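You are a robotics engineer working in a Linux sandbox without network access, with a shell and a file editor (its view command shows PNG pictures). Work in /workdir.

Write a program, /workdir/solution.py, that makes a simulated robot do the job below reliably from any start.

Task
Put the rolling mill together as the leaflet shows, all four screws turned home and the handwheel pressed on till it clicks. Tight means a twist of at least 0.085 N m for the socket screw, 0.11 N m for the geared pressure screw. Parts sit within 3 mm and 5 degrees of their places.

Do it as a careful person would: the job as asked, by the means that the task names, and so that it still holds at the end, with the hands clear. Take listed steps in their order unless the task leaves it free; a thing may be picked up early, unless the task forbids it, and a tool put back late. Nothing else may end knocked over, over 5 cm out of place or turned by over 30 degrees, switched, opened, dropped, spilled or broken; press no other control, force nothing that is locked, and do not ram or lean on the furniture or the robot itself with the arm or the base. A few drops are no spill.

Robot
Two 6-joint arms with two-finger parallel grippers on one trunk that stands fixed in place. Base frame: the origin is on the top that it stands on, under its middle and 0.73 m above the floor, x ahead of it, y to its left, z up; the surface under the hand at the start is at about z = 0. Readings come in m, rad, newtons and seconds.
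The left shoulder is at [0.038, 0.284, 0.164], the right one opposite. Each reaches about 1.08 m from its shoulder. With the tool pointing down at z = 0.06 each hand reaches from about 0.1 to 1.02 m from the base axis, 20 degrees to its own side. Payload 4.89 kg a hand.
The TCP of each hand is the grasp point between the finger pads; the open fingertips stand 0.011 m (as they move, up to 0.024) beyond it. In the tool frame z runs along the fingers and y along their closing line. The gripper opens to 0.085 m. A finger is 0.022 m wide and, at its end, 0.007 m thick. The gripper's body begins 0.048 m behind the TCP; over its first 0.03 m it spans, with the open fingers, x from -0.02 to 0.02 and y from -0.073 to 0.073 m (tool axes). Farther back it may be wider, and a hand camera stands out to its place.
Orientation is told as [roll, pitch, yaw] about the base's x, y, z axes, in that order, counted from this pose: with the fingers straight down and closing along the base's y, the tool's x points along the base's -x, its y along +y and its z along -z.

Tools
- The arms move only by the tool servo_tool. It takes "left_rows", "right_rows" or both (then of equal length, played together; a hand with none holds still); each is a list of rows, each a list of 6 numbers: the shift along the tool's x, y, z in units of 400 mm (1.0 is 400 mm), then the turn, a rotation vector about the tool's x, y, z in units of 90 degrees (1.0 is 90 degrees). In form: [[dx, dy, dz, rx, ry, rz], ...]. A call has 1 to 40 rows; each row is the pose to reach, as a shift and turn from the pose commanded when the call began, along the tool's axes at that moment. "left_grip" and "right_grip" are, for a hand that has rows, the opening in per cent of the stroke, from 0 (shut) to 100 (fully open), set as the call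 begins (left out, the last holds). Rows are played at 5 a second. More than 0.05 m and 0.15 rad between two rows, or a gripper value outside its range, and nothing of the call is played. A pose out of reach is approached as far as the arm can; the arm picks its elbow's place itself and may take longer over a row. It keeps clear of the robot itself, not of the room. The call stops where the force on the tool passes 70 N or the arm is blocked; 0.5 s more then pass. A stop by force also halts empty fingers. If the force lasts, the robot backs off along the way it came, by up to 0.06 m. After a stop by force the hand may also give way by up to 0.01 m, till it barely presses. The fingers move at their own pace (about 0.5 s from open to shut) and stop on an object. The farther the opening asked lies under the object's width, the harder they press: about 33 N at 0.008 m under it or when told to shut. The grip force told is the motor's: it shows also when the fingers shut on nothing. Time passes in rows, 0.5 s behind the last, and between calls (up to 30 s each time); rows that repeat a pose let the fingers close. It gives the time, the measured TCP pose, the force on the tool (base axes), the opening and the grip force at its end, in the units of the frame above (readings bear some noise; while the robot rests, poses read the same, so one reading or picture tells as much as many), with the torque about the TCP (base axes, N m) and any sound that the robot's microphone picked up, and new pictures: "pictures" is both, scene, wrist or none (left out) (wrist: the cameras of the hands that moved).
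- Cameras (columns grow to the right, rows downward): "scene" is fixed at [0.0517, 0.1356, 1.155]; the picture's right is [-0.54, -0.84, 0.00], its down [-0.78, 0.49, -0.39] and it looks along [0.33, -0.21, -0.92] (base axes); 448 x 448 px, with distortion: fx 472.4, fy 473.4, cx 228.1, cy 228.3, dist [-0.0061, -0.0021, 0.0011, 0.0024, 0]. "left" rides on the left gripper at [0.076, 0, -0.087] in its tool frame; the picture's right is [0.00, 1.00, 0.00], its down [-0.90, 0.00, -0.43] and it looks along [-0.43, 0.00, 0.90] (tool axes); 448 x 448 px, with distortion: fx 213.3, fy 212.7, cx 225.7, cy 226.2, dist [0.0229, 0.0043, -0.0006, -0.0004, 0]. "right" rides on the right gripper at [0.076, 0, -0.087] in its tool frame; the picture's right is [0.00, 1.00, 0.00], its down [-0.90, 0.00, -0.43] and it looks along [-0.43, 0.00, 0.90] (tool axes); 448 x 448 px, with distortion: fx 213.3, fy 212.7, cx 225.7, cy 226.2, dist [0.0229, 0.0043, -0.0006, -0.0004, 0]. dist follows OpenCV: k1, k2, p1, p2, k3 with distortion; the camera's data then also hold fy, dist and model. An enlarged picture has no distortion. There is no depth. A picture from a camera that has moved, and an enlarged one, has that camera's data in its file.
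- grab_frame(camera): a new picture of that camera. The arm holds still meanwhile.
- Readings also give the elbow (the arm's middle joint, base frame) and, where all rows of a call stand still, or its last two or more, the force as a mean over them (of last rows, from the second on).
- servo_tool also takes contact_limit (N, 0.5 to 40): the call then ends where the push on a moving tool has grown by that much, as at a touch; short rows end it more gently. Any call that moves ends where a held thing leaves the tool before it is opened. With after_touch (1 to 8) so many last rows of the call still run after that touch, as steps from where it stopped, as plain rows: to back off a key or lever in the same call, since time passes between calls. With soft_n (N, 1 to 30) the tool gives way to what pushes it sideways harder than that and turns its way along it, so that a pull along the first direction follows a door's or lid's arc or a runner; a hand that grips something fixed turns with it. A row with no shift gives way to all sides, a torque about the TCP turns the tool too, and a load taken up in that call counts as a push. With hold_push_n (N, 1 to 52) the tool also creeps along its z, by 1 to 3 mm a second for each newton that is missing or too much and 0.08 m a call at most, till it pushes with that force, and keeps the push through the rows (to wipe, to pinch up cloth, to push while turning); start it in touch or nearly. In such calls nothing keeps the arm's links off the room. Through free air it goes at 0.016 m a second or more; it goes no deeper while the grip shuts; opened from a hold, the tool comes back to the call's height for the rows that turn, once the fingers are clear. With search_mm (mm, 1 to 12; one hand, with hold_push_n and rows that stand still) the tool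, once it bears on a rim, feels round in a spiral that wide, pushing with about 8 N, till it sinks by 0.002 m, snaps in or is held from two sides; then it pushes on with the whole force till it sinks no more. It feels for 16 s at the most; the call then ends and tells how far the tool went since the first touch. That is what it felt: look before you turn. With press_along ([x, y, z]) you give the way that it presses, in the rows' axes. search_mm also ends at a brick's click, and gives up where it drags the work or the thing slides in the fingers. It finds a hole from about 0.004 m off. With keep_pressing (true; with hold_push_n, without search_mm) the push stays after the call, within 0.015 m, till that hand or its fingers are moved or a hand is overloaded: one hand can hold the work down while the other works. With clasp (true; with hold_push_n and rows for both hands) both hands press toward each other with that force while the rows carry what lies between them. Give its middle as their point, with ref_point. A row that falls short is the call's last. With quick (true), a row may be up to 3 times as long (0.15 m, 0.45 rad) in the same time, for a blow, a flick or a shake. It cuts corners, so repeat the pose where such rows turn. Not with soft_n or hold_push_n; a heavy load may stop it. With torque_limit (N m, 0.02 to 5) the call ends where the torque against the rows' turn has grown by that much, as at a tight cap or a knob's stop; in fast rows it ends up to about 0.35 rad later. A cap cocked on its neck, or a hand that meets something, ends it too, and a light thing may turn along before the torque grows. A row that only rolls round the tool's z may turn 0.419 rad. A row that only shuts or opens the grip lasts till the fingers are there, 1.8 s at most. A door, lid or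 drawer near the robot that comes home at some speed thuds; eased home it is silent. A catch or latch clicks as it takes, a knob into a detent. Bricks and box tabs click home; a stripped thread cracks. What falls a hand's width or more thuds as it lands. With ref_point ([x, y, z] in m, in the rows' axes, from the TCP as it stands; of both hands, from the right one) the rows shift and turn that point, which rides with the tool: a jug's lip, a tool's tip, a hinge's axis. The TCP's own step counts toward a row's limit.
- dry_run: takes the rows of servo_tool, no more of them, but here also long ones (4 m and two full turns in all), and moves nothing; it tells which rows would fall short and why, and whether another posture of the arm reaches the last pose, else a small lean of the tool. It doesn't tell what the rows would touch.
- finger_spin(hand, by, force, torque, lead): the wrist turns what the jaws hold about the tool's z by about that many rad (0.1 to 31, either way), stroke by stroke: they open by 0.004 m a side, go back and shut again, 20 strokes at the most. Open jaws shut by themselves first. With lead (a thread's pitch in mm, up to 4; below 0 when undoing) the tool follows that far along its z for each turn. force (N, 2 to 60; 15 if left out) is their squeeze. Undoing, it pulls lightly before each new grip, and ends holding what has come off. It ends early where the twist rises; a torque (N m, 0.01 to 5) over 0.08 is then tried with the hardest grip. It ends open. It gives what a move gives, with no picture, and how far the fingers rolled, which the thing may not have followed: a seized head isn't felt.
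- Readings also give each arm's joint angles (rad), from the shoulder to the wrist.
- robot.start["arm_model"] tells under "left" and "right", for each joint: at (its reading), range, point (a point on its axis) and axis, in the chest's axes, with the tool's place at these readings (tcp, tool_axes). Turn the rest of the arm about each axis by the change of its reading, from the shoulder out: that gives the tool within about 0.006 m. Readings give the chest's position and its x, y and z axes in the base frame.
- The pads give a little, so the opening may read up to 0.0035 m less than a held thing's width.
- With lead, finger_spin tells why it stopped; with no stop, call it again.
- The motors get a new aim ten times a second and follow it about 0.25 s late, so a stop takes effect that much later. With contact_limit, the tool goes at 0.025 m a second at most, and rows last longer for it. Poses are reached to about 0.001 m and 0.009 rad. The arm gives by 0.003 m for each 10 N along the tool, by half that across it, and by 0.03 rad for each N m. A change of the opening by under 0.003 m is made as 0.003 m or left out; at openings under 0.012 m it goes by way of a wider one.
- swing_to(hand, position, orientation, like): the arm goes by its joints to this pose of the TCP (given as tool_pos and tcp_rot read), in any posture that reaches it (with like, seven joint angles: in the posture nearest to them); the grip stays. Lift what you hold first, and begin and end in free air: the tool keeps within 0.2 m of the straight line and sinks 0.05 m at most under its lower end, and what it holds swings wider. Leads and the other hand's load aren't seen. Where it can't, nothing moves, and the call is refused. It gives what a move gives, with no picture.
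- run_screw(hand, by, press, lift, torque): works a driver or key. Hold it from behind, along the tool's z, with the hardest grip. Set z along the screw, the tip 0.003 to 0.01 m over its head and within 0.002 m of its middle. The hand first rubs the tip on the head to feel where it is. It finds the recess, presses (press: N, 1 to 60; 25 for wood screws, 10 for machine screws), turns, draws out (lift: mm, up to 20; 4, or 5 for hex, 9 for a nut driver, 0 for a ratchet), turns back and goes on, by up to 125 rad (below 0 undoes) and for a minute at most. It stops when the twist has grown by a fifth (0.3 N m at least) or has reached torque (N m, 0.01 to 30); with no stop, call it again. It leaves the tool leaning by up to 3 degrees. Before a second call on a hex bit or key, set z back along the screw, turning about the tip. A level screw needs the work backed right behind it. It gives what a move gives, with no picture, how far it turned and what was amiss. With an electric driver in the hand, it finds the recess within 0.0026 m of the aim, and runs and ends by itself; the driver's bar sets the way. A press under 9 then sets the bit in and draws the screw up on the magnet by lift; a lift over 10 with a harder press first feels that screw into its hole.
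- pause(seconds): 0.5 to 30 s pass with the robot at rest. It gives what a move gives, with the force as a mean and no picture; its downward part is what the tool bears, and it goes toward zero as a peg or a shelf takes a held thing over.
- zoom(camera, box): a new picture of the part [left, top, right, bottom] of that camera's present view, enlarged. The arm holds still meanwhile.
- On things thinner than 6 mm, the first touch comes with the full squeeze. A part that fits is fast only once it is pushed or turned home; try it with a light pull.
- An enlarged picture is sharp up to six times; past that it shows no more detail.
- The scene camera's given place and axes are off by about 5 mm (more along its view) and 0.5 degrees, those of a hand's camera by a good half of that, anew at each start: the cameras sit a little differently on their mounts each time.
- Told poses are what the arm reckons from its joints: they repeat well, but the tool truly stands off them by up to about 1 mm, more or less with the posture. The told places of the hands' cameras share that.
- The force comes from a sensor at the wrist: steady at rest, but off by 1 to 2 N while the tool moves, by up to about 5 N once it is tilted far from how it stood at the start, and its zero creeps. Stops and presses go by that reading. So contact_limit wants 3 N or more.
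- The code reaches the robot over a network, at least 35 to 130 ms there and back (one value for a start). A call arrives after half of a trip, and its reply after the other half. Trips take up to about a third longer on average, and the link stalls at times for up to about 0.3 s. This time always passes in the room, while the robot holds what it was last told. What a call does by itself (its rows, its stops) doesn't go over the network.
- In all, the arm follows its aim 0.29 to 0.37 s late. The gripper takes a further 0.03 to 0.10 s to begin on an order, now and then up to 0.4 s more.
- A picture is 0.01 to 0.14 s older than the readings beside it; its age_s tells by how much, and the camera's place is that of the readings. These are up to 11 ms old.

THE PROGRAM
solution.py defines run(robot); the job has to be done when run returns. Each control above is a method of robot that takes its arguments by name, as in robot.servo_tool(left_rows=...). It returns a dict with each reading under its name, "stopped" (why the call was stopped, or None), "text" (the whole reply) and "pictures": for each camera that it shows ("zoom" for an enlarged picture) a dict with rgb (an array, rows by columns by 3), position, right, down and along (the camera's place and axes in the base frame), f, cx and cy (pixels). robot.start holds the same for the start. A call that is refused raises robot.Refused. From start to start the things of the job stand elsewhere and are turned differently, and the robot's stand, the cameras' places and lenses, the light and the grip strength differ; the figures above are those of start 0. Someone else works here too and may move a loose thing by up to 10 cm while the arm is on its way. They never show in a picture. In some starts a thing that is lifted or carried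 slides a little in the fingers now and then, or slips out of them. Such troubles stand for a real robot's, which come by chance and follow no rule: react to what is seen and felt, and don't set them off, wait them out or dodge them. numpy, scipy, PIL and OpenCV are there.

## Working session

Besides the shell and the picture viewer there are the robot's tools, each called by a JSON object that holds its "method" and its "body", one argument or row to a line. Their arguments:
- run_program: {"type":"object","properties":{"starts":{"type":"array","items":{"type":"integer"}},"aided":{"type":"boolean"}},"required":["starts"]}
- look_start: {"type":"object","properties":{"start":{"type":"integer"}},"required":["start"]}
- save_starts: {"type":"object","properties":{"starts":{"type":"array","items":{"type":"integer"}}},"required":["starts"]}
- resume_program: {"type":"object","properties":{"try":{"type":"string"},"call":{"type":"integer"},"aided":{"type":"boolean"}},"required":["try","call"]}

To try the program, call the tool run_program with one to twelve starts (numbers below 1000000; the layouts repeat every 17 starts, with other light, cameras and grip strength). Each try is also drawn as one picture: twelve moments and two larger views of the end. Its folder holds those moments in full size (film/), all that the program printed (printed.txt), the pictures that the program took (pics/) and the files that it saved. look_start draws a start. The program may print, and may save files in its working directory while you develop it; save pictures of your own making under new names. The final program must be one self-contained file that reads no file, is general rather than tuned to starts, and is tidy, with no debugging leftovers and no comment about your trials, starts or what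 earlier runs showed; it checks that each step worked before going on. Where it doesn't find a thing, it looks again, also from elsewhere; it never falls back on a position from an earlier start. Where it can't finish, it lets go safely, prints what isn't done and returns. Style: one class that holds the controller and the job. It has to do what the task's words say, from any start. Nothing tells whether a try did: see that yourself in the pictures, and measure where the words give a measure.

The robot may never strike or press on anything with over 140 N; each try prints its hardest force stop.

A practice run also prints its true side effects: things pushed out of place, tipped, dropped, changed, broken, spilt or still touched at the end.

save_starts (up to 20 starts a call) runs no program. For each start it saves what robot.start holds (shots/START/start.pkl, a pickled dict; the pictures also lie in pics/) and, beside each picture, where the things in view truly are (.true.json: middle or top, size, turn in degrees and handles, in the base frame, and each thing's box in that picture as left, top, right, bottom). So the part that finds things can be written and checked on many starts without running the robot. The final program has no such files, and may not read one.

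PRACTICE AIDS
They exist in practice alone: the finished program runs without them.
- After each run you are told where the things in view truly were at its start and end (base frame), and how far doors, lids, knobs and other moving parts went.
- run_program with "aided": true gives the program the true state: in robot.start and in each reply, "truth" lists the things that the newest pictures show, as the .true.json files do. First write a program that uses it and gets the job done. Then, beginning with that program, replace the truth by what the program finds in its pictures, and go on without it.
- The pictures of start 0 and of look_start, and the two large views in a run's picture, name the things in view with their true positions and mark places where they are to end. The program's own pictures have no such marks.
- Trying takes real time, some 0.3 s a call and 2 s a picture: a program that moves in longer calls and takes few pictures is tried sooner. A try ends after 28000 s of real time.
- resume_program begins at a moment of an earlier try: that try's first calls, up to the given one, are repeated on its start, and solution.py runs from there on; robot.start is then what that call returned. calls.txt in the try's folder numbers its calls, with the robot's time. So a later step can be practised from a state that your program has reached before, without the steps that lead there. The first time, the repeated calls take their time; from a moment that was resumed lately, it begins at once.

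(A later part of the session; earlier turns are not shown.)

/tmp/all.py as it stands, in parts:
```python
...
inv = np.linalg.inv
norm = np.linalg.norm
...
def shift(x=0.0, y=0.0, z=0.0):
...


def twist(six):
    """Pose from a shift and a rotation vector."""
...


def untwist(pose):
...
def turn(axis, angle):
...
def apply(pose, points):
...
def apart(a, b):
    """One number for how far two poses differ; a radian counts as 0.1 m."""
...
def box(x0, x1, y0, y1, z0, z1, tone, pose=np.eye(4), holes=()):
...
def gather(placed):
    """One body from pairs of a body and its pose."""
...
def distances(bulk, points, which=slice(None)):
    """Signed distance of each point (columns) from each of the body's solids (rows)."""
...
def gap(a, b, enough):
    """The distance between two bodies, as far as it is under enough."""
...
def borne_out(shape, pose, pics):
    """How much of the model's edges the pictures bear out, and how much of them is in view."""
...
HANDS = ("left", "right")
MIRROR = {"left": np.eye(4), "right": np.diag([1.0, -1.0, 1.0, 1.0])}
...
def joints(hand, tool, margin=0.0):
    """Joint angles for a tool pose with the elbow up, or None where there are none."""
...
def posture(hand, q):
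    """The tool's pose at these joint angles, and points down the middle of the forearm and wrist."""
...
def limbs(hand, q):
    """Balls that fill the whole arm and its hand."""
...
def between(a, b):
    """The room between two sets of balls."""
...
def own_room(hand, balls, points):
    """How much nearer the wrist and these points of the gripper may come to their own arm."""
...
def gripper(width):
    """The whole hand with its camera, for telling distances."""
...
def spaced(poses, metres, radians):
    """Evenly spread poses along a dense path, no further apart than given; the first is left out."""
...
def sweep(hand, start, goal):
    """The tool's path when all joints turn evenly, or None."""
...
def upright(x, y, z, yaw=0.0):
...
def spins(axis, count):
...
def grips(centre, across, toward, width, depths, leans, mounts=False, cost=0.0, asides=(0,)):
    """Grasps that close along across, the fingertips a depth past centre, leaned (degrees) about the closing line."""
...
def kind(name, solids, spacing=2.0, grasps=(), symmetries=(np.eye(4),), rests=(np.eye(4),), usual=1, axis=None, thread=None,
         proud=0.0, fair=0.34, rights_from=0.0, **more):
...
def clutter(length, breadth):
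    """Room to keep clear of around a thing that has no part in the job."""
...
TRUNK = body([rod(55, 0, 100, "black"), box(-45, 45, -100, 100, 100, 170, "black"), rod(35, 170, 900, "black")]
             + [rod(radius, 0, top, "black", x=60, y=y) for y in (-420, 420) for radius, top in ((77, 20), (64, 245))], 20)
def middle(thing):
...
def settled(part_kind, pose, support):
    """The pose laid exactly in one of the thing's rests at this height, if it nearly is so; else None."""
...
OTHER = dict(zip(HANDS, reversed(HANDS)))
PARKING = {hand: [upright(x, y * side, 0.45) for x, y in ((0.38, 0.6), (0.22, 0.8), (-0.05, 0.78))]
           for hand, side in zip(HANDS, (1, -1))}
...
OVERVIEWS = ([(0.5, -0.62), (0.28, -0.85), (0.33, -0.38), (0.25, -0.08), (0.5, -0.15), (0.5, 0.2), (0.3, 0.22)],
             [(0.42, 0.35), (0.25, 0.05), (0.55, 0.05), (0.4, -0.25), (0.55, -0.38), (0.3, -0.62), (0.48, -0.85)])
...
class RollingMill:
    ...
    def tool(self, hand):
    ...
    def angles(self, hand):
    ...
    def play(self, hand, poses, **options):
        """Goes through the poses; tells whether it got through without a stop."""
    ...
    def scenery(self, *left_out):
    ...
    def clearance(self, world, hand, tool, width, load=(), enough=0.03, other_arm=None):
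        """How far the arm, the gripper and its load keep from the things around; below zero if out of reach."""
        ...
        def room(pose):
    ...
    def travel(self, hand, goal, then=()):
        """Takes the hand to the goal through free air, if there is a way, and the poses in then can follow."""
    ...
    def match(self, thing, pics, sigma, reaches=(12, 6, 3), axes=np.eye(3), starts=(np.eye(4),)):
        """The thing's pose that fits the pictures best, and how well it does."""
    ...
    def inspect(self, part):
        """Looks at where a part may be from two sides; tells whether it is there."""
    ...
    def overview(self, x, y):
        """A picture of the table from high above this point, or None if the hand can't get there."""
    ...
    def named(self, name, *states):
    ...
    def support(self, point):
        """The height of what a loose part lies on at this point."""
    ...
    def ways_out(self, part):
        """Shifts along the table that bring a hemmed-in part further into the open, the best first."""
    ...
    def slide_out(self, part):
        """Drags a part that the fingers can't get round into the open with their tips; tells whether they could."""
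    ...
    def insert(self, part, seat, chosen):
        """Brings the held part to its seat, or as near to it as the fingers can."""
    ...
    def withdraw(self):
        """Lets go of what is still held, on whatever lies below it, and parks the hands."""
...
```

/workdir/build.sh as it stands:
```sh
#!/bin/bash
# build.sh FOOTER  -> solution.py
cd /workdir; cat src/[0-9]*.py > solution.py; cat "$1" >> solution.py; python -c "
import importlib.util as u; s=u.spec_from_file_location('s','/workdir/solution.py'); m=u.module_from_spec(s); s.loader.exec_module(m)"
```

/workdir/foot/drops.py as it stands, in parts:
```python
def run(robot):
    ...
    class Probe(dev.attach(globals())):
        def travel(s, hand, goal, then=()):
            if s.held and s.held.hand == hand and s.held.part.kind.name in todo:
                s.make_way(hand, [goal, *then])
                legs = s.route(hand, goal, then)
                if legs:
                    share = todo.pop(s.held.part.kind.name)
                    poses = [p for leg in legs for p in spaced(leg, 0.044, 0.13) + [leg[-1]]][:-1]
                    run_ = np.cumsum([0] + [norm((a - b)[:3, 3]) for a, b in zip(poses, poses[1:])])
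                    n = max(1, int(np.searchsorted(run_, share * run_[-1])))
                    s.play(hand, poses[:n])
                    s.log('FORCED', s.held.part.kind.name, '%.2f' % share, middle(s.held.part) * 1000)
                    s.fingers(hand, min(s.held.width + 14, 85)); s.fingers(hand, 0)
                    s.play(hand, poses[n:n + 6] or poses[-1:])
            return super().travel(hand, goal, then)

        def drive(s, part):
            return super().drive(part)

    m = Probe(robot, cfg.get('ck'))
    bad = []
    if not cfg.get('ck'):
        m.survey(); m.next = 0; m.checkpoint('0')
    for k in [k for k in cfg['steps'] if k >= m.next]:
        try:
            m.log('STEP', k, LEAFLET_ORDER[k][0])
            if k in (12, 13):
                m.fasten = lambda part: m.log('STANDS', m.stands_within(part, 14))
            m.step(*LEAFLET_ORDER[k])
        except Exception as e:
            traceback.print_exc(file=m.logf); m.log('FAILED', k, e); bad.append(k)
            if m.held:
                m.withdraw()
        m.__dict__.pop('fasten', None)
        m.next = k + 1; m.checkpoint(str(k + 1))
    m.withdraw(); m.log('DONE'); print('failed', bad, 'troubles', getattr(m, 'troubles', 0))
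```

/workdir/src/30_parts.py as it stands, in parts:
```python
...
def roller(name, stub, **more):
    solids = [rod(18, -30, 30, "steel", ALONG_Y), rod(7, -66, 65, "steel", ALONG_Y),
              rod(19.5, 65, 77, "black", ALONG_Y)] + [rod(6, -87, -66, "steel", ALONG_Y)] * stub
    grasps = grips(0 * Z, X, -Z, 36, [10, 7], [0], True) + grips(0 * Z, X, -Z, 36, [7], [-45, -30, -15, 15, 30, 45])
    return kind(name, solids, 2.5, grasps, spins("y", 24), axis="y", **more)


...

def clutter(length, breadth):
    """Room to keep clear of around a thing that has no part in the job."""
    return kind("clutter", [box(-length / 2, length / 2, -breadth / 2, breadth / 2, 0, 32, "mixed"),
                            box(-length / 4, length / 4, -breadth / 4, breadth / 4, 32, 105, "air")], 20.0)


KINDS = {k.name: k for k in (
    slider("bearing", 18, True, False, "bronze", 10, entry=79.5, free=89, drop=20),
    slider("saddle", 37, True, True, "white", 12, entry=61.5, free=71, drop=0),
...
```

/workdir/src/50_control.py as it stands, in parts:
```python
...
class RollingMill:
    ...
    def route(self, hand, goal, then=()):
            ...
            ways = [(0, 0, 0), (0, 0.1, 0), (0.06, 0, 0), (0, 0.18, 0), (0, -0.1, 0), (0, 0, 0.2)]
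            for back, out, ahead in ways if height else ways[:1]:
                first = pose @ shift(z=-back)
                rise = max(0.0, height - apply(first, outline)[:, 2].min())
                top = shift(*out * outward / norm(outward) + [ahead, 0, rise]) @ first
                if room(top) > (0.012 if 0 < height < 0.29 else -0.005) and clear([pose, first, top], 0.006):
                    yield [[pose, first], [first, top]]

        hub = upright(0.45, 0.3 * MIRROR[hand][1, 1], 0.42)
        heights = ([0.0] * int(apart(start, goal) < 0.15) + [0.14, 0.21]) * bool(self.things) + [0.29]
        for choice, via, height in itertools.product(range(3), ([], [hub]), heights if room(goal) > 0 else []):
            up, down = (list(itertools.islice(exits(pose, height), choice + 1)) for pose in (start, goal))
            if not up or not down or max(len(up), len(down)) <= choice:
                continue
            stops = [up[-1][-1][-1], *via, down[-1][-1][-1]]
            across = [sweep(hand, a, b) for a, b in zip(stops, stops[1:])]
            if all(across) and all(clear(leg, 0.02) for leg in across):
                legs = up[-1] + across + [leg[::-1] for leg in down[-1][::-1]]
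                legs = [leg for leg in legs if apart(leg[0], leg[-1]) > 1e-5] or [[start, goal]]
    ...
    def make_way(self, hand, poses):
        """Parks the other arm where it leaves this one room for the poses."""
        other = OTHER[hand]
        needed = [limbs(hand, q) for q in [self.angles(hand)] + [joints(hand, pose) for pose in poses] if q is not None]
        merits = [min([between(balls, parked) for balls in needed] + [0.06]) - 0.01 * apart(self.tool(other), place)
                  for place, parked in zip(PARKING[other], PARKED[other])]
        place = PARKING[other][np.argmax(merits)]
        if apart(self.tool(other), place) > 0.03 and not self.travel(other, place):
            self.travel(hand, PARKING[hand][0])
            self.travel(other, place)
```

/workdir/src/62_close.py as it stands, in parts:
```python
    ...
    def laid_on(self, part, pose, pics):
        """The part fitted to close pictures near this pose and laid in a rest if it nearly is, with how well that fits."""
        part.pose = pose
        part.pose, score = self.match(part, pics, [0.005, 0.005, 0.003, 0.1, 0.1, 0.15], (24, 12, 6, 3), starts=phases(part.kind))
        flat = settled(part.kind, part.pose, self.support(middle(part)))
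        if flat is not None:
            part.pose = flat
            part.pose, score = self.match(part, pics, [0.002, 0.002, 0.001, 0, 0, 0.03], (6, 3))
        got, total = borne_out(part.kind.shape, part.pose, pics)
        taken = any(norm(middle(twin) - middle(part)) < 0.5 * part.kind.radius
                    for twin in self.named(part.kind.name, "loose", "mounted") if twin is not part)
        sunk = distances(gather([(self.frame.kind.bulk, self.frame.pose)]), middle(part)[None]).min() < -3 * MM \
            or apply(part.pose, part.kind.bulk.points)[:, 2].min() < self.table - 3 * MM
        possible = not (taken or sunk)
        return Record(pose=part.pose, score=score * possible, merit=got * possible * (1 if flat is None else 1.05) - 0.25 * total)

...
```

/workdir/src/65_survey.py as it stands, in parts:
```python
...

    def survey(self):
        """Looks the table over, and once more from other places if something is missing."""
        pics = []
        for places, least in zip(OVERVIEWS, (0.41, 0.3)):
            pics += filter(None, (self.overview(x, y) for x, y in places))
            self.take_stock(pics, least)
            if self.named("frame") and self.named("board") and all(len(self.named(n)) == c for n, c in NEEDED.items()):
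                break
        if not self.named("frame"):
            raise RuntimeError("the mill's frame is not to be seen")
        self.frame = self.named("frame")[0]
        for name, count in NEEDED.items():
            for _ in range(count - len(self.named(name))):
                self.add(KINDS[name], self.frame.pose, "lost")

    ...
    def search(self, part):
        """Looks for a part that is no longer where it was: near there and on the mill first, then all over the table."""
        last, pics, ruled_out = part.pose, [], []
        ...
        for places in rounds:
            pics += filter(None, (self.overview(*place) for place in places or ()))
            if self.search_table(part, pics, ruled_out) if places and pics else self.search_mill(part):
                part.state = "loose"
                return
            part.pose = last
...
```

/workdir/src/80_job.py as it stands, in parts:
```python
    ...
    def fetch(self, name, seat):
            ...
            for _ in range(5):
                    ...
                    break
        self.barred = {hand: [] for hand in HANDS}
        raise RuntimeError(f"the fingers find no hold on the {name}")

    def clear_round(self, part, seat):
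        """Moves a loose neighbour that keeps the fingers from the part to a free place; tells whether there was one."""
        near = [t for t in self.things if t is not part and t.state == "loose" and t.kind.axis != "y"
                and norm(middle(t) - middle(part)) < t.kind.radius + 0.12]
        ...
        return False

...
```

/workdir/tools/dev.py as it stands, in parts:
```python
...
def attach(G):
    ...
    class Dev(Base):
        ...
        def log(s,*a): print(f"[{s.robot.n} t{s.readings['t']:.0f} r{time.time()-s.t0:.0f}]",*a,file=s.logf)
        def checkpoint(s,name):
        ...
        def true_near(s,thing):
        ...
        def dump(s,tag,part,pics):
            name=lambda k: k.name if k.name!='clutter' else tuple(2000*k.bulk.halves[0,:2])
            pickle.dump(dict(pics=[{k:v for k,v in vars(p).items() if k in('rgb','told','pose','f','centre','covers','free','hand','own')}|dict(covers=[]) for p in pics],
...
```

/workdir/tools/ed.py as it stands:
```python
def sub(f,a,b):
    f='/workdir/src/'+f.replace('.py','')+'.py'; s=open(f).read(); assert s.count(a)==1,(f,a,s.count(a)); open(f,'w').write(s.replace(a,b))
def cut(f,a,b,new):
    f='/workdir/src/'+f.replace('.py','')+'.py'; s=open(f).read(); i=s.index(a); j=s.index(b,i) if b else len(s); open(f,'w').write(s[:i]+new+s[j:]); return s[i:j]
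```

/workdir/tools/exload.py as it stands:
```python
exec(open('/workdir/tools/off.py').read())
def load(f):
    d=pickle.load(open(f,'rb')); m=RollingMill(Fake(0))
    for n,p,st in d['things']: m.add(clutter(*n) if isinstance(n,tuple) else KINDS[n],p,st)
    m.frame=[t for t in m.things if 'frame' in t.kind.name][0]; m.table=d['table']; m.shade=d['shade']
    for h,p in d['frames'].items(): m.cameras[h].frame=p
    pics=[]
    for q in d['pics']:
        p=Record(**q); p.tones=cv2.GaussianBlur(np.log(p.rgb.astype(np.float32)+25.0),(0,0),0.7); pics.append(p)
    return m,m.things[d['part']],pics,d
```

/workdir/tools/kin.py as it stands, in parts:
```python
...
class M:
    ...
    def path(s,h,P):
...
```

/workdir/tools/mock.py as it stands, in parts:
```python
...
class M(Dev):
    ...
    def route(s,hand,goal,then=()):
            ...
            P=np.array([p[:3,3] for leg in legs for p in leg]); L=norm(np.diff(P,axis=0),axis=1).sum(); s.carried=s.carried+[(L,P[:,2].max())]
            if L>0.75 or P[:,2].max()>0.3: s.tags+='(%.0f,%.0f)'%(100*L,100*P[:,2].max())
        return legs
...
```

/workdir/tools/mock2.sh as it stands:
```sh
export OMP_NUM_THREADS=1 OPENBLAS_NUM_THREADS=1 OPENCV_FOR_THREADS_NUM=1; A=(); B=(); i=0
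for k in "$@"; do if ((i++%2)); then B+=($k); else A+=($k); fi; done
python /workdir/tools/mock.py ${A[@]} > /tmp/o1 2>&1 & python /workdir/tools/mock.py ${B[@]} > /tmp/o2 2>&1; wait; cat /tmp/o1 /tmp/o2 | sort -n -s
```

```bash
cd /workdir && python - <<'E'
import sys; sys.path.insert(0,'tools')
from ed import *
sub('30_parts','''    return kind(name, solids, 2.5, grasps, spins("y", 24), axis="y", **more)''','''    grasps += grips(0 * Z, Y, -Z, 60, [-8.5], [0], cost=1.5, asides=(0, -4, 4))
    return kind(name, solids, 2.5, grasps, spins("y", 24), axis="y", **more)''')
sub('62_close','''        flat = settled(part.kind, part.pose, self.support(middle(part)))
        if flat is not None:
            part.pose = flat
            part.pose, score = self.match(part, pics, [0.002, 0.002, 0.001, 0, 0, 0.03], (6, 3))
        got, total = borne_out(part.kind.shape, part.pose, pics)
''','''        evidence = [borne_out(part.kind.shape, part.pose, pics)]
        flat = settled(part.kind, part.pose, self.support(middle(part)))
        if flat is not None:
            part.pose = flat
            part.pose, score = self.match(part, pics, [0.002, 0.002, 0.001, 0, 0, 0.03], (6, 3))
            evidence.append(borne_out(part.kind.shape, part.pose, pics))
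        got, total = max(evidence)
''')
sub('70_handle','''t.state == "loose" and t.kind.axis != "y"''','''t.state == "loose" and t.kind.name != "wheel"''')
sub('50_control','''        hub = upright(0.45, 0.3 * MIRROR[hand][1, 1], 0.42)
''','''        between_them = (start[:3, 3] + goal[:3, 3]) / 2
        hubs = [[shift(0.45 - between_them[0], 0, 0.1) @ start @ twist(untwist(inv(start) @ goal) / 2)],
                [upright(0.45, 0.3 * MIRROR[hand][1, 1], 0.42)]]
''')
sub('50_control','''for choice, via, height in itertools.product(range(3), ([], [hub]), heights if room(goal) > 0 else []):''','''for via, choice, height in itertools.product([[]] + hubs[1:], range(3), heights if room(goal) > 0 else []):''')
E
(time bash tools/mock2.sh 3 6 8 12) 2>&1 | tail -30; cat tools/extest.py | head -40
```

```text
3 34s t745 L9.3 bea:r bea:l*(83,33)r lon:r sad:r sad:r sho:r blo:r blo:r gua:l bri:l*(76,26)l soc:l soc:l*l(62,32) gea:l gea:r tee:l(133,42) whe:r
6 24s t821 L10.4 bea:l bea:l*r*r lon:l(149,42) sad:l sad:r sho:l blo:l blo:r*r gua:r bri:r*(91,17)r soc:r soc:l*l gea:r gea:r tee:r whe:r
8 30s t674 L8.1 bea:l bea:l lon:l sad:l sad:l sho:l blo:l blo:l gua:l bri:l soc:r*l(108,42) soc:l*l gea:l gea:r tee:r whe:r
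12 30s t827 L10.7 bea:r bea:l*(102,42)l*r lon:r sad:r sad:l*(76,25)l sho:l blo:l blo:l*l gua:l bri:l soc:l soc:l*l gea:l gea:l tee:l*l whe:r

real	1m4.902s
user	1m58.857s
sys	0m1.035s
exec(open('/workdir/tools/exload.py').read())
def shade_of(d):
    P=pickle.load(open(sorted(glob.glob(d+'/pics_*.pkl'),key=lambda f:int(f.split('_')[-1][:-4]))[0],'rb')); P=[Record(**p) for p in P]
    return {h:table_shade([p for p in P if p.hand==h] or P) for h in HANDS}
if __name__=='__main__':
  for f in sys.argv[1:]:
    m,part,pics,d=load(f); hand=pics[0].hand; m.cameras[hand].shade=shade_of(os.path.dirname(f))[hand]; m.set_frame=lambda p:None
    m.table=d['frames'][hand][2,3]
    L=[]; orig=m.laid_on
    def lo(p,pose,pics):
        r=orig(p,pose,pics); L.append(r); return r
    m.laid_on=lo; t0=time.time(); ok=m.examine(hand,part,pics)
    c=middle(part); T=[np.array(t.get('middle',t.get('centre',[9,9,9]))) for t in d['truth'] or [] if part.kind.name.split()[-1] in t['name']]
    off=min((t-c for t in T),key=norm)*1000 if T else None
    print(f[-26:],part.kind.name,ok,'%.1fs'%(time.time()-t0),off,' '.join('%.2f/%.0f(%.0f)'%(r.score,r.merit,1000*difference(part.kind,r.pose,part.pose)) for r in sorted(L,key=lambda r:-r.merit) if r.score>0.2),flush=True)Traceback (most recent call last):
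  File "<stdin>", line 18, in <module>
  File "/workdir/tools/ed.py", line 2, in sub
    f='/workdir/src/'+f.replace('.py','')+'.py'; s=open(f).read(); assert s.count(a)==1,(f,a,s.count(a)); open(f,'w').write(s.replace(a,b))
                                                                          ^^^^^^^^^^^^^
AssertionError: ('/workdir/src/70_handle.py', 't.state == "loose" and t.kind.axis != "y"', 0)
```

```bash
cd /workdir && python - <<'E'
import sys; sys.path.insert(0,'tools')
from ed import *
sub('80_job','''t.state == "loose" and t.kind.axis != "y"''','''t.state == "loose" and t.kind.name != "wheel"''')
s=open('tools/mock.py').read()
s=s.replace("            if L>0.75 or","""            if P[:,2].max()>0.41 and os.environ.get('WHY'):
                a,b=legs[0][0],goal; print(s.held.part.kind.name,hand,a[:3,3].round(2),joints(hand,a),b[:3,3].round(2),joints(hand,b))
                a=shift(z=0.1)@a; W=s.scenery(); oa=limbs(OTHER[hand],s.angles(OTHER[hand]))
                print('   ',[(round(1000*s.clearance(W,hand,p,36,[(s.held.part.kind.bulk,s.held.grip)],other_arm=[oa])),round(1000*own_room(hand,limbs(hand,joints(hand,p)),apply(p,gripper(36).points)[::3])),round(1000*between(limbs(hand,joints(hand,p)),oa)),round(1000*distances(TRUNK,limbs(hand,joints(hand,p)).centres[4:15],slice(3)).min()-35),round(1000*p[0,3])) for p in sweep(hand,a,shift(z=0.03)@b)[::3] if joints(hand,p) is not None])
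            if L>0.75 or""")
open('tools/mock.py','w').write(s)
E
(time WHY=1 bash tools/mock2.sh 3 6 8 12) 2>&1 | tail -30
```

```text
tee left [ 0.32 -0.4   0.09] [1.04 0.93 0.92 1.96 1.33 2.  ] [ 0.38 -0.09  0.23] [ 0.86  0.38  1.4   1.58  1.74 -0.69]
    [(-20, 117, 5, 55, 318), (0, 114, 25, 65, 334), (30, 110, 57, 75, 348), (30, 105, 101, 86, 358), (30, 101, 118, 98, 367), (30, 98, 136, 112, 373), (30, 93, 154, 126, 376), (30, 74, 172, 141, 377)]
socket screw left [ 0.23 -0.1   0.07] [1.26 0.52 1.72 1.88 2.17 2.15] [ 0.38 -0.04  0.19] [0.55 0.5  1.37 1.16 1.19 0.41]
    [(30, 43, 68, 153, 228), (25, 63, 50, 136, 257), (30, 83, 100, 131, 281), (30, 98, 186, 138, 306), (17, 114, 230, 156, 336), (30, 128, 276, 160, 376)]
long roller left [ 0.23 -0.14  0.08] [ 1.05  0.36  1.85  2.21  1.57 -0.63] [ 0.38 -0.38  0.18] [ 1.03  1.02  0.44  1.47  1.57 -0.54]
    [(30, 85, 67, 193, 226), (5, 85, 30, 130, 274), (7, 86, 32, 83, 315), (30, 86, 63, 59, 349), (30, 87, 90, 58, 374)]
bearing left [0.49 0.21 0.07] [ 0.53  0.39  2.07  2.3   2.34 -1.34] [0.5  0.17 0.07] [0.55 0.5  1.75 1.77 2.22 2.28]
    [(28, 9, 329, 165, 491), (-25, -8, 330, 164, 493), (-20, -7, 330, 164, 494), (26, 9, 330, 163, 496), (30, 37, 327, 163, 497), (30, 40, 322, 163, 498), (30, 43, 317, 162, 499), (30, 44, 313, 162, 499), (30, 48, 308, 161, 500), (30, 37, 304, 161, 500), (30, 37, 300, 160, 500)]
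3 24s t745 L9.3 bea:r bea:l*(83,33)r lon:r sad:r sad:r sho:r blo:r blo:r gua:l bri:l*(76,26)l soc:l soc:l*l(62,32) gea:l gea:r tee:l(133,42) whe:r
6 23s t821 L10.4 bea:l bea:l*r*r lon:l(149,42) sad:l sad:r sho:l blo:l blo:r*r gua:r bri:r*(91,17)r soc:r soc:l*l gea:r gea:r tee:r whe:r
8 33s t674 L8.1 bea:l bea:l lon:l sad:l sad:l sho:l blo:l blo:l gua:l bri:l soc:r*l(108,42) soc:l*l gea:l gea:r tee:r whe:r
12 30s t827 L10.7 bea:r bea:l*(102,42)l*r lon:r sad:r sad:l*(76,25)l sho:l blo:l blo:l*l gua:l bri:l soc:l soc:l*l gea:l gea:l tee:l*l whe:r

real	0m57.711s
user	1m50.494s
sys	0m0.654s
```

```bash
cd /workdir && python - <<'E'
import sys; sys.path.insert(0,'tools')
from ed import *
sub('50_control','''        hub = upright(0.45, 0.3 * MIRROR[hand][1, 1], 0.42)
''','''        side, halfway = MIRROR[hand][1, 1], (start[1, 3] + goal[1, 3]) / 2
        hubs = [[upright(0.42, halfway + 0.06 * side, 0.29)], [upright(0.45, 0.3 * side, 0.42)]]
''')
sub('50_control','''for choice, via, height in itertools.product(range(3), ([], [hub]), heights if room(goal) > 0 else []):''','''for choice, via, height in itertools.product(range(3), [[]] + hubs, heights if room(goal) > 0 else []):''')
sub('50_control','''        needed = [limbs(hand, q) for q in [self.angles(hand)] + [joints(hand, pose) for pose in poses] if q is not None]
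''','''        postures = [q for q in [self.angles(hand)] + [joints(hand, pose) for pose in poses] if q is not None]
        raised = joints(hand, shift(z=0.12) @ posture(hand, np.mean(postures[:2], axis=0))[0])
        needed = [limbs(hand, q) for q in postures + [raised] if q is not None]
''')
E
(time WHY=1 bash tools/mock2.sh 3 6 8 12 10 9) 2>&1 | tail -30
```

```text
bearing left [0.49 0.21 0.07] [ 0.53  0.39  2.07  2.3   2.34 -1.34] [0.5  0.17 0.07] [0.55 0.5  1.75 1.77 2.22 2.28]
    [(28, 9, 329, 165, 491), (-25, -8, 330, 164, 493), (-20, -7, 330, 164, 494), (26, 9, 330, 163, 496), (30, 37, 327, 163, 497), (30, 40, 322, 163, 498), (30, 43, 317, 162, 499), (30, 44, 313, 162, 499), (30, 48, 308, 161, 500), (30, 37, 304, 161, 500), (30, 37, 300, 160, 500)]
geared screw left [ 0.36 -0.44  0.1 ] [1.07 0.99 0.81 2.05 1.48 2.81] [0.38 0.6  0.45] [-0.89 -0.31  1.56  1.25  1.57 -0.89]
    [(30, 106, 62, 47, 355), (30, 105, 169, 106, 489), (30, 105, 249, 150, 592), (20, 105, 292, 153, 661), (-13, 103, 332, 151, 696), (-13, 103, 363, 148, 699), (17, 102, 383, 149, 672), (30, 102, 391, 158, 623), (30, 101, 386, 174, 557), (30, 91, 369, 193, 482), (30, 83, 344, 196, 405)]
geared screw left [0.38 0.6  0.45] [-0.89 -0.31  1.56  1.25  1.57 -0.89] [ 0.38 -0.13  0.2 ] [0.83 0.49 1.27 1.5  1.56 0.05]
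    [(30, 78, 460, 217, 380), (30, 80, 479, 184, 483), (30, 85, 482, 155, 555), (30, 94, 462, 148, 569), (30, 100, 394, 159, 510), (30, 100, 200, 133, 376)]
3 25s t743 L8.4 bea:r bea:l*(83,33)r lon:r sad:r sad:r sho:r blo:r blo:r gua:l bri:l*(76,26)l soc:l soc:l*l(62,32) gea:l gea:r tee:l whe:r
6 24s t819 L9.5 bea:l bea:l*r*r lon:l sad:l sad:r sho:l blo:l blo:r*r gua:r bri:r*(91,17)r soc:r soc:l*l gea:r gea:r tee:r whe:r
8 27s t672 L7.4 bea:l bea:l lon:l sad:l sad:l sho:l blo:l blo:l gua:l bri:l soc:r*l soc:l*l gea:l gea:r tee:r whe:r
9 30s t760 L9.3 bea:l bea:r lon:r sad:r sad:r sho:r blo:r blo:l gua:l bri:l soc:l*r soc:r*(76,24)r gea:l gea:l(141,46)(88,45) tee:l whe:r
10 31s t750 L7.9 bea:l bea:r lon:l sad:l sad:l*r sho:l blo:r blo:r gua:r bri:r*(76,19)l soc:r soc:<the fingers find no hold on the socket screw>[403, -762, 4] gea:r gea:r tee:r whe:r
12 27s t827 L10.7 bea:r bea:l*(102,42)l*r lon:r sad:r sad:l*(76,25)l sho:l blo:l blo:l*l gua:l bri:l soc:l soc:l*l gea:l gea:l tee:l*l whe:r

real	1m24.310s
user	2m43.652s
sys	0m1.336s
```

```bash
cd /workdir && python - <<'E'
import sys; sys.path.insert(0,'tools')
from ed import *
sub('50_control','''        if apart(self.tool(other), place) > 0.03 and not self.travel(other, place):
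            self.travel(hand, PARKING[hand][0])
''','''        if apart(self.tool(other), place) > 0.03 and not self.travel(other, place) \\
                and any(between(balls, limbs(other, self.angles(other))) < 0.04 for balls in needed[1:len(postures)]):
            self.travel(hand, PARKING[hand][0])
''')
E
(time WHY=1 bash tools/mock2.sh 9 1 2 4 5 11) 2>&1 | tail -30; sed -n '/^def sightings/,/^def difference/p;/^def shades/,/^def cell_to/p' src/35_finding.py; grep -n "MISTAKEN_FOR =" -A4 src/35_finding.py
```

```text
1 30s t770 L8.1 bea:r bea:r lon:r sad:r sad:r*r sho:r blo:r*r blo:r*r gua:r bri:r*(81,24)r soc:r soc:<the fingers find no hold on the socket screw>[458, -612, 4] gea:r gea:r tee:r whe:r
2 30s t680 L6.9 bea:l bea:l lon:l sad:l sad:l*l sho:l blo:l blo:l gua:l bri:l soc:l soc:l*l gea:l gea:l tee:r whe:r
4 60s t854 L6.7 bea:r bea:r lon:r sad:r sad:r*r sho:r blo:r blo:r gua:r bri:l soc:<the fingers find no hold on the socket screw>[514, -402, 4] soc:<the fingers find no hold on the socket screw>[487, -397, 4] gea:r gea:l tee:r*l whe:r
5 26s t728 L9.1 bea:r bea:r lon:r sad:r sad:r sho:r blo:r blo:r*r gua:r bri:r*r soc:r soc:r*(97,24)r gea:r gea:r tee:r*r whe:r
9 27s t742 L7.4 bea:l bea:r lon:r sad:r sad:r sho:r blo:r blo:l gua:l bri:l soc:l*r soc:r*(76,24)r gea:l gea:l tee:l whe:r
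11 19s t711 L8.3 bea:l bea:l*l lon:l sad:l sad:l sho:l blo:l blo:l gua:l(58,33) bri:l*(97,30)l soc:l(61,33) soc:l*l gea:l gea:l tee:r whe:r

real	1m51.228s
user	3m13.636s
sys	0m1.278s
def shades(pic, blur=1.0):
    red, green, blue = np.moveaxis(np.log(cv2.GaussianBlur(pic.rgb.astype(np.float32), (0, 0), blur) + 10), 2, 0)
    return np.dstack([green - (red + blue) / 2, red - blue, green])


def table_shade(pics):
    values = np.vstack([shades(pic)[pic.free][::7] for pic in pics])
    return np.median(values[(abs(values[:, 0] - 0.13) < 0.07) & (abs(values[:, 1]) < 0.35)], axis=0)


def sort_tones(pic, table, blur=1.0):
    """Notes how much each pixel looks like each material."""
    values, pic.looks = shades(pic, blur) - table, {}
    for tone, ranges in TONES.items():
        low, high = np.float32(ranges[::2]), np.float32(ranges[1::2])
        inside = np.minimum(values - low, high - values) / np.float32([0.03, 0.1, 0.25])
        pic.looks[tone] = (np.minimum(np.minimum(inside[..., 0], inside[..., 1]), inside[..., 2]) + 0.5).clip(0, 1)
    pic.looks["table"][pic.rgb[..., 1] > 235] = 0
    pic.looks["brass"] = np.maximum(pic.looks["brass"], pic.looks["glaring brass"])
    darker = cv2.morphologyEx(values[..., 2], cv2.MORPH_BLACKHAT, cv2.getStructuringElement(cv2.MORPH_ELLIPSE, (21, 21)))
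    pic.looks["dark"] = ((darker - 0.15) / 0.35).clip(0, 1) * (1 - np.maximum(pic.looks["table"], pic.looks["wood"]) * 0.7)
    pic.looks = {tone: np.float16(layer) for tone, layer in pic.looks.items()}


def cell_to_pixel(pic, height=0.0):
def sightings(part_kind, pic, support, rests):
    """Poses at which the picture may show a thing of this kind, each with how well its outline matches."""
    main, found = np.atleast_3d(pic.layers)[..., 0].clip(0), []
    reach = part_kind.radius * pic.f / pic.pose[2, 3] * pic.scale
    mass = cv2.GaussianBlur(main, (0, 0), 0.3 * reach) - 0.8 * cv2.GaussianBlur(main, (0, 0), 0.9 * reach)
    for _ in range(10):
        _, most, _, peak = cv2.minMaxLoc(mass)
        if most < 0.09:
            break
        cv2.circle(mass, peak, int(0.9 * reach), 0, -1)
        options = []
        for rest in rests:
            centre = apply(rest, part_kind.centre)
            height = support(on_plane(pic, np.array(peak) / pic.scale, centre[2]))
            place = on_plane(pic, np.array(peak) / pic.scale, centre[2] + height)
            for yaw in np.arange(0, 2 * PI / rest_symmetry(part_kind, rest) - 0.01, PI / 12):
                pose = shift(*place) @ turn("z", yaw) @ shift(*-centre) @ rest
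                options.append(stencil_match(part_kind, pose, pic, int(0.6 * reach)))
        for score, pose in sorted(options, key=lambda o: -o[0])[:6]:
            if score > 0.2:
                pivot = shift(*apply(pose, part_kind.centre))
                found.append(max((stencil_match(part_kind, pivot @ turn("z", a) @ inv(pivot) @ pose, pic, 4)
                                  for a in (-0.09, 0, 0.09)), key=lambda o: o[0]))
    return found


def difference(part_kind, a, b):
76:MISTAKEN_FOR = {"wood": {"wood"}, "blue": {"blue"}, "red": {"red"}, "dark": set(TONES) - {"wood"} | {"dark"},
77-                **dict.fromkeys(("white", "steel", "black"), {"white", "steel", "black", "dark"}),
78-                **dict.fromkeys(("brass", "bronze", "yellow"), {"brass", "bronze", "yellow"})}
79-
80-
```

```bash
cd /workdir && python - <<'E'
import sys; sys.path.insert(0,'tools')
from ed import *
cut('30_parts','def clutter(length, breadth):','KINDS = {','''def clutter(length, breadth):
    """Room to keep clear of around a thing that has no part in the job, and the kind that is only its tall middle."""
    core = box(-length / 4, length / 4, -breadth / 4, breadth / 4, 20, 130, "air")
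    return kind("clutter", [box(-length / 2, length / 2, -breadth / 2, breadth / 2, 0, 32, "mixed"), core], 20.0,
                trimmed=kind("clutter's middle", [core], 20.0))


''')
sub('65_survey','''    def survey(self):''','''    def trim_clutter(self):
        """Gives up the wide berth round things that have no part in the job, since a part may have rolled up to them."""
        for thing in self.named("clutter"):
            thing.kind = thing.kind.trimmed

    def survey(self):''')
sub('65_survey','''            pics += filter(None, (self.overview(*place) for place in places or ()))
''','''            pics += filter(None, (self.overview(*place) for place in places or ()))
            if places is OVERVIEWS[-1]:
                self.trim_clutter()
''')
sub('80_job','''        self.barred = {hand: [] for hand in HANDS}
        raise RuntimeError(f"the fingers find no hold''','''        self.barred = {hand: [] for hand in HANDS}
        self.trim_clutter()
        raise RuntimeError(f"the fingers find no hold''')
s=open('tools/dev.py').read()
s=s.replace("k.name if k.name!='clutter' else tuple(2000*k.bulk.halves[0,:2])","k.name if not k.name.startswith('clutter') else tuple(2000*k.bulk.halves[0,:2])")
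open('tools/dev.py','w').write(s)
s=open('foot/drops.py').read()
s=s.replace("""                    s.play(hand, poses[:n])
""","""                    if cfg.get('near'):
                        if s.held.taken.put:
                            todo[s.held.part.kind.name] = share
                            return super().travel(hand, goal, then)
                        poses = spaced([s.aims[hand]] + poses, 0.01, 0.1)
                        n = 1 + next(i for i, p in enumerate(poses) if norm((p - goal)[:2, 3]) < 0.075 * share)
                        poses = spaced([s.aims[hand]] + poses[:n], 0.044, 0.13) + poses[n:]; n = len(poses) - len(spaced([goal, goal], 1, 1)) + 1 if False else next(i for i, p in enumerate(poses) if norm((p - goal)[:2, 3]) < 0.075 * share) + 1
                    s.play(hand, poses[:n])
""")
s=s.replace("""        def drive(s, part):
            return super().drive(part)
""","""        def drive(s, part):
            return True if cfg.get('near') else super().drive(part)

        def report(s, e):
            super().report(e); s.left -= 1
            if s.left < 0: raise KeyError('enough')

        def search_mill(s, part):
            r = super().search_mill(part); s.log('MILL', r, middle(part) * 1000); return r
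""")
s=s.replace("""            if k in (12, 13):""","""            m.left = 3
            if k in (12, 13) or (cfg.get('near') and k in (10, 11)):""")
s=s.replace("""            if m.held:
                m.withdraw()
""","""            if m.held:
                m.withdraw()
            for t in m.things:
                if t.state == 'lost': t.hand = None
""")
s=s.replace("""    for k in [k for k in cfg['steps']""","""    for name in cfg.get('slide', []):
        for part in m.named(name, 'loose')[:1 + (name == 'socket screw')]:
            try:
                if not m.inspect(part): continue
                before = middle(part); m.log('SLIDE', name, before * 1000, m.true_near(part))
                if not m.ways_out(part):
                    world = m.scenery(part)
                    moves = [apply(turn('z', a), 0.03 * X) for a in rng.uniform(0, 6.3, 12)]
                    m.ways_out = lambda p: [v for v in moves if all(gap(gather([(p.kind.bulk, shift(*v * t + 0.002 * Z) @ p.pose)]), world, 0.002) > 0.001 for t in (0.3, 0.6, 1))]
                r = m.slide_out(part); meant = middle(part) - before; m.__dict__.pop('ways_out', None)
                ok = m.inspect(part); m.log('SLID', name, r, 'meant', meant * 1000, 'seen', ok, (middle(part) - before) * 1000, m.true_near(part))
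            except Exception:
                traceback.print_exc(file=m.logf)
    m.checkpoint('s')
    for k in [k for k in cfg['steps']""")
open('foot/drops.py','w').write(s)
E
python - <<'E'
s=open('/workdir/foot/drops.py').read()
a=s.index("                        poses = spaced([s.aims[hand]] + poses, 0.01, 0.1)"); b=s.index("                    s.play(hand, poses[:n])")
s=s[:a]+"""                        fine = spaced([s.aims[hand]] + poses, 0.01, 0.1)
                        n = 1 + next(i for i, p in enumerate(fine) if norm((p - goal)[:2, 3]) < 0.075 * share)
                        poses = spaced([s.aims[hand]] + fine[:n], 0.04, 0.12); poses, n = poses + fine[n:], len(poses)
"""+s[b:]
open('/workdir/foot/drops.py','w').write(s)
E
echo '{"near":1,"slide":["socket screw","block","saddle","bridge"],"drop":["bearing","saddle","short roller","block","socket screw","geared screw","tee"],"steps":[0,1,2,3,4,5,6,7,8,9,10,12,14]}' > tools/cfg.json; ./build.sh foot/drops.py && export OMP_NUM_THREADS=1 && python tools/extest.py runs/038_start58/ex_08{89,98}.pkl runs/038_start58/ex_09{04,10,65,71}.pkl | cut -c1-200; python tools/why2.py runs/038_start48/ex_0228.pkl runs/038_start58/ex_03[0-3]*.pkl 2>&1 | grep -E "^[0-9]+s"
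```

```text
ns/038_start58/ex_0889.pkl bridge True 0.9s [-0.76  1.6  -1.19] 0.61/340(2) 0.61/340(2) 0.59/275(338) 0.59/275(338)
ns/038_start58/ex_0898.pkl bridge True 0.8s [-1.06 -0.33 -1.19] 0.61/360(1) 0.61/360(1) 0.63/296(340) 0.63/296(340)
ns/038_start58/ex_0904.pkl bridge True 1.2s [-0.43  1.38 -1.19] 0.59/464(2) 0.58/383(338) 0.58/383(338) 0.58/383(338) 0.58/383(338)
ns/038_start58/ex_0910.pkl bridge True 1.7s [-1.05 -0.4  -1.19] 0.58/627(1) 0.58/627(1) 0.58/510(339) 0.58/510(339)
ns/038_start58/ex_0965.pkl bridge True 0.8s [-1.73 -0.99 -1.54] 0.57/310(2) 0.57/309(2) 0.57/309(2) 0.62/246(341) 0.62/246(341)
ns/038_start58/ex_0971.pkl bridge True 1.2s [-0.97  1.38 -1.54] 0.63/498(2) 0.63/498(2) 0.64/412(339) 0.64/412(339) 0.64/412(339) 0.64/411(339)
0s ('right', np.float64(1.63), 60, array([ 0.  ,  0.01, -1.  ]), True)
0s ('left', np.float64(1.75), 60, array([ 0.08, -0.19, -0.98]), True)
0s ('left', np.float64(1.74), 60, array([-0.17, -0.28, -0.95]), True)
0s ('left', np.float64(1.75), 60, array([ 0.08, -0.19, -0.98]), True)
```

{"method": "run_program", "body": {
  "starts": [51,55,61,65],
  "aided": true
}}

```text
start 51: the program ran to its end; ended at 1707 s after 1175 calls; force stops 0; side effects: none; picture: runs/039_start51/film.png
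truly, at the start (base frame, m): bronze bearing middle [0.157, -0.01, 0.009], turned -71.0 degrees; bronze bearing middle [0.642, 0.243, 0.009], turned 86.0 degrees; white nylon saddle middle [0.504, 0.103, 0.019], turned -78.0 degrees; white nylon saddle middle [0.551, 0.254, 0.019], turned 110.0 degrees; black pressure block middle [0.248, 0.007, 0.009], turned 166.0 degrees; black pressure block middle [0.476, -0.03, 0.009], turned -135.0 degrees; long roller middle [0.278, 0.149, 0.031], turned -177.0 degrees; short roller middle [0.349, 0.164, 0.031], turned -177.0 degrees; red gear guard middle [0.456, 0.237, 0.059], turned 13.0 degrees; blue bridge middle [0.197, -0.094, 0.02], turned 166.0 degrees; geared tee handle middle [0.397, -0.439, 0.027], turned -169.0 degrees; socket screw middle [0.389, -0.324, 0.01], turned -174.0 degrees; socket screw middle [0.224, -0.173, 0.004], turned -175.0 degrees; geared pressure screw middle [0.31, -0.074, 0.021], turned -76.0 degrees; geared pressure screw middle [0.491, -0.154, 0.021], turned 51.0 degrees; black handwheel middle [0.462, -0.292, 0.053], turned 1.0 degrees
truly, at the end (base frame, m): bronze bearing middle [0.378, -0.127, 0.057], turned -90.0 degrees; white nylon saddle middle [0.378, -0.033, 0.085], turned 90.0 degrees; white nylon saddle middle [0.378, -0.127, 0.085], turned 90.0 degrees; black pressure block middle [0.378, -0.033, 0.112], turned 90.0 degrees; black pressure block middle [0.378, -0.127, 0.112], turned 90.0 degrees; long roller middle [0.378, -0.087, 0.066], turned -180.0 degrees; short roller middle [0.378, -0.076, 0.103], turned 0.0 degrees; red gear guard middle [0.378, -0.009, 0.071], turned -90.0 degrees; blue bridge middle [0.378, -0.08, 0.147], turned 90.0 degrees; geared tee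 handle middle [0.377, -0.079, 0.172], turned 90.0 degrees; socket screw middle [0.39, -0.327, 0.01], turned -49.0 degrees; socket screw middle [0.353, -0.033, 0.138], turned -77.0 degrees; geared pressure screw middle [0.378, -0.033, 0.151], turned 23.0 degrees; geared pressure screw middle [0.487, -0.097, 0.021], turned 72.0 degrees; black handwheel middle [0.462, -0.292, 0.053], turned 1.0 degrees; gilt stamen crown middle [0.298, 0.48, 0.092], turned -67.0 degrees
failed [] troubles 9

start 55: the program ran to its end; ended at 2095 s after 1498 calls; force stops 0; side effects: mill tee on the floor; picture: runs/039_start55/film.png
truly, at the start (base frame, m): bronze bearing middle [0.466, 0.149, 0.009], turned -58.0 degrees; bronze bearing middle [0.571, -0.056, 0.009], turned -153.0 degrees; white nylon saddle middle [0.073, -0.062, 0.019], turned -111.0 degrees; white nylon saddle middle [0.489, 0.027, 0.019], turned -42.0 degrees; black pressure block middle [0.644, -0.042, 0.009], turned 2.0 degrees; black pressure block middle [0.579, 0.023, 0.009], turned -91.0 degrees; long roller middle [0.306, -0.037, 0.031], turned -174.0 degrees; short roller middle [0.377, -0.019, 0.031], turned -174.0 degrees; red gear guard middle [0.487, -0.178, 0.059], turned 101.0 degrees; blue bridge middle [0.224, -0.237, 0.02], turned -17.0 degrees; geared tee handle middle [0.114, -0.542, 0.021], turned 180.0 degrees; socket screw middle [0.514, -0.408, 0.01], turned -73.0 degrees; socket screw middle [0.486, -0.402, 0.007], turned 67.0 degrees; geared pressure screw middle [0.235, -0.382, 0.021], turned -101.0 degrees; geared pressure screw middle [0.459, -0.556, 0.027], turned 108.0 degrees; black handwheel middle [0.481, -0.48, 0.053], turned 0.0 degrees
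truly, at the end (base frame, m): bronze bearing middle [0.378, -0.327, 0.057], turned 90.0 degrees; bronze bearing middle [0.378, -0.233, 0.057], turned -89.0 degrees; white nylon saddle middle [0.378, -0.326, 0.085], turned 90.0 degrees; white nylon saddle middle [0.378, -0.232, 0.085], turned 90.0 degrees; black pressure block middle [0.378, -0.327, 0.112], turned 90.0 degrees; black pressure block middle [0.378, -0.232, 0.112], turned 90.0 degrees; long roller middle [0.378, -0.286, 0.066], turned -180.0 degrees; short roller middle [0.378, -0.273, 0.103], turned 0.0 degrees; red gear guard middle [0.378, -0.209, 0.071], turned -90.0 degrees; blue bridge middle [0.378, -0.279, 0.147], turned -90.0 degrees; socket screw middle [0.353, -0.233, 0.138], turned -138.0 degrees; socket screw middle [0.486, -0.377, 0.004], turned 110.0 degrees; geared pressure screw middle [0.378, -0.232, 0.151], turned -38.0 degrees; geared pressure screw middle [0.474, -0.141, 0.021], turned -51.0 degrees; black handwheel middle [0.481, -0.48, 0.053], turned 0.0 degrees; yellow hex key middle [0.479, -0.626, 0.064], turned -90.0 degrees
failed [14] troubles 11

start 61: the program ran to its end; ended at 2642 s after 1840 calls; force stops 0; side effects: mill bronze1 was dropped, not set down; mill tee was dropped, not set down; mill pad1 was dropped, not set down; mill adjuster0 was dropped, not set down; picture: runs/039_start61/film.png
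truly, at the start (base frame, m): bronze bearing middle [0.464, -0.209, 0.009], turned 132.0 degrees; bronze bearing middle [0.484, 0.0, 0.009], turned -1.0 degrees; white nylon saddle middle [0.273, -0.362, 0.019], turned 100.0 degrees; white nylon saddle middle [0.551, -0.135, 0.019], turned 11.0 degrees; black pressure block middle [0.464, -0.065, 0.009], turned 71.0 degrees; black pressure block middle [0.544, -0.055, 0.009], turned -140.0 degrees; long roller middle [0.231, -0.154, 0.031], turned 173.0 degrees; short roller middle [0.304, -0.152, 0.031], turned 173.0 degrees; red gear guard middle [0.643, -0.119, 0.059], turned 16.0 degrees; blue bridge middle [0.326, -0.604, 0.032], turned 76.0 degrees; geared tee handle middle [0.132, -0.641, 0.021], turned 51.0 degrees; socket screw middle [0.208, -0.688, 0.004], turned 176.0 degrees; socket screw middle [0.402, -0.764, 0.009], turned -109.0 degrees; geared pressure screw middle [0.482, -0.297, 0.021], turned 98.0 degrees; geared pressure screw middle [0.467, -0.441, 0.021], turned 106.0 degrees; black handwheel middle [0.481, -0.58, 0.053], turned 0.0 degrees
truly, at the end (base frame, m): bronze bearing middle [0.378, -0.333, 0.057], turned -90.0 degrees; bronze bearing middle [0.378, -0.427, 0.057], turned 90.0 degrees; white nylon saddle middle [0.378, -0.333, 0.085], turned -90.0 degrees; white nylon saddle middle [0.378, -0.427, 0.085], turned 90.0 degrees; black pressure block middle [0.378, -0.333, 0.112], turned 90.0 degrees; black pressure block middle [0.378, -0.427, 0.112], turned -89.0 degrees; long roller middle [0.378, -0.387, 0.066], turned -180.0 degrees; short roller middle [0.378, -0.375, 0.103], turned 0.0 degrees; red gear guard middle [0.378, -0.309, 0.071], turned -90.0 degrees; blue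 bridge middle [0.378, -0.38, 0.147], turned 90.0 degrees; geared tee handle middle [0.363, -0.473, 0.016], turned -83.0 degrees; socket screw middle [0.353, -0.408, 0.047], turned 8.0 degrees; socket screw middle [0.353, -0.333, 0.138], turned 46.0 degrees; geared pressure screw middle [0.412, -0.273, 0.021], turned 174.0 degrees; geared pressure screw middle [0.378, -0.333, 0.151], turned 58.0 degrees; black handwheel middle [0.482, -0.581, 0.053], turned 0.0 degrees
failed [14] troubles 14

start 65: the program ran to its end; ended at 2553 s after 1904 calls; force stops 0; side effects: none; picture: runs/039_start65/film.png
truly, at the start (base frame, m): bronze bearing middle [0.282, -0.051, 0.009], turned 172.0 degrees; bronze bearing middle [0.414, 0.316, 0.009], turned -135.0 degrees; white nylon saddle middle [0.523, 0.253, 0.019], turned -80.0 degrees; white nylon saddle middle [0.416, 0.227, 0.019], turned -46.0 degrees; black pressure block middle [0.456, 0.054, 0.009], turned 14.0 degrees; black pressure block middle [0.352, 0.109, 0.009], turned -42.0 degrees; long roller middle [0.192, 0.102, 0.031], turned 170.0 degrees; short roller middle [0.265, 0.1, 0.031], turned 170.0 degrees; red gear guard middle [0.642, 0.206, 0.059], turned 136.0 degrees; blue bridge middle [0.361, -0.43, 0.026], turned -130.0 degrees; geared tee handle middle [0.489, -0.11, 0.021], turned -178.0 degrees; socket screw middle [0.496, -0.327, 0.01], turned -118.0 degrees; socket screw middle [0.191, -0.262, 0.004], turned -137.0 degrees; geared pressure screw middle [0.229, -0.454, 0.014], turned -88.0 degrees; black handwheel middle [0.481, -0.28, 0.053], turned 0.0 degrees; yellow hex key middle [0.479, -0.426, 0.064], turned -90.0 degrees
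truly, at the end (base frame, m): bronze bearing middle [0.378, -0.127, 0.057], turned -90.0 degrees; bronze bearing middle [0.378, -0.033, 0.057], turned 90.0 degrees; white nylon saddle middle [0.378, -0.127, 0.085], turned -90.0 degrees; white nylon saddle middle [0.378, -0.033, 0.085], turned -90.0 degrees; black pressure block middle [0.461, 0.055, 0.009], turned 11.0 degrees; black pressure block middle [0.483, 0.159, 0.009], turned -90.0 degrees; long roller middle [0.378, -0.086, 0.066], turned -180.0 degrees; short roller middle [0.378, -0.076, 0.103], turned -180.0 degrees; red gear guard middle [0.378, -0.01, 0.071], turned -90.0 degrees; blue bridge middle [0.378, -0.08, 0.147], turned -90.0 degrees; geared tee handle middle [0.378, -0.079, 0.172], turned 90.0 degrees; socket screw middle [0.497, -0.327, 0.01], turned -115.0 degrees; socket screw middle [0.158, -0.125, 0.004], turned -176.0 degrees; geared pressure screw middle [0.378, -0.033, 0.151], turned -52.0 degrees; geared pressure screw middle [0.229, -0.454, 0.014], turned -88.0 degrees; black handwheel middle [0.481, -0.28, 0.053], turned 0.0 degrees
failed [5, 6, 7, 10] troubles 22
```

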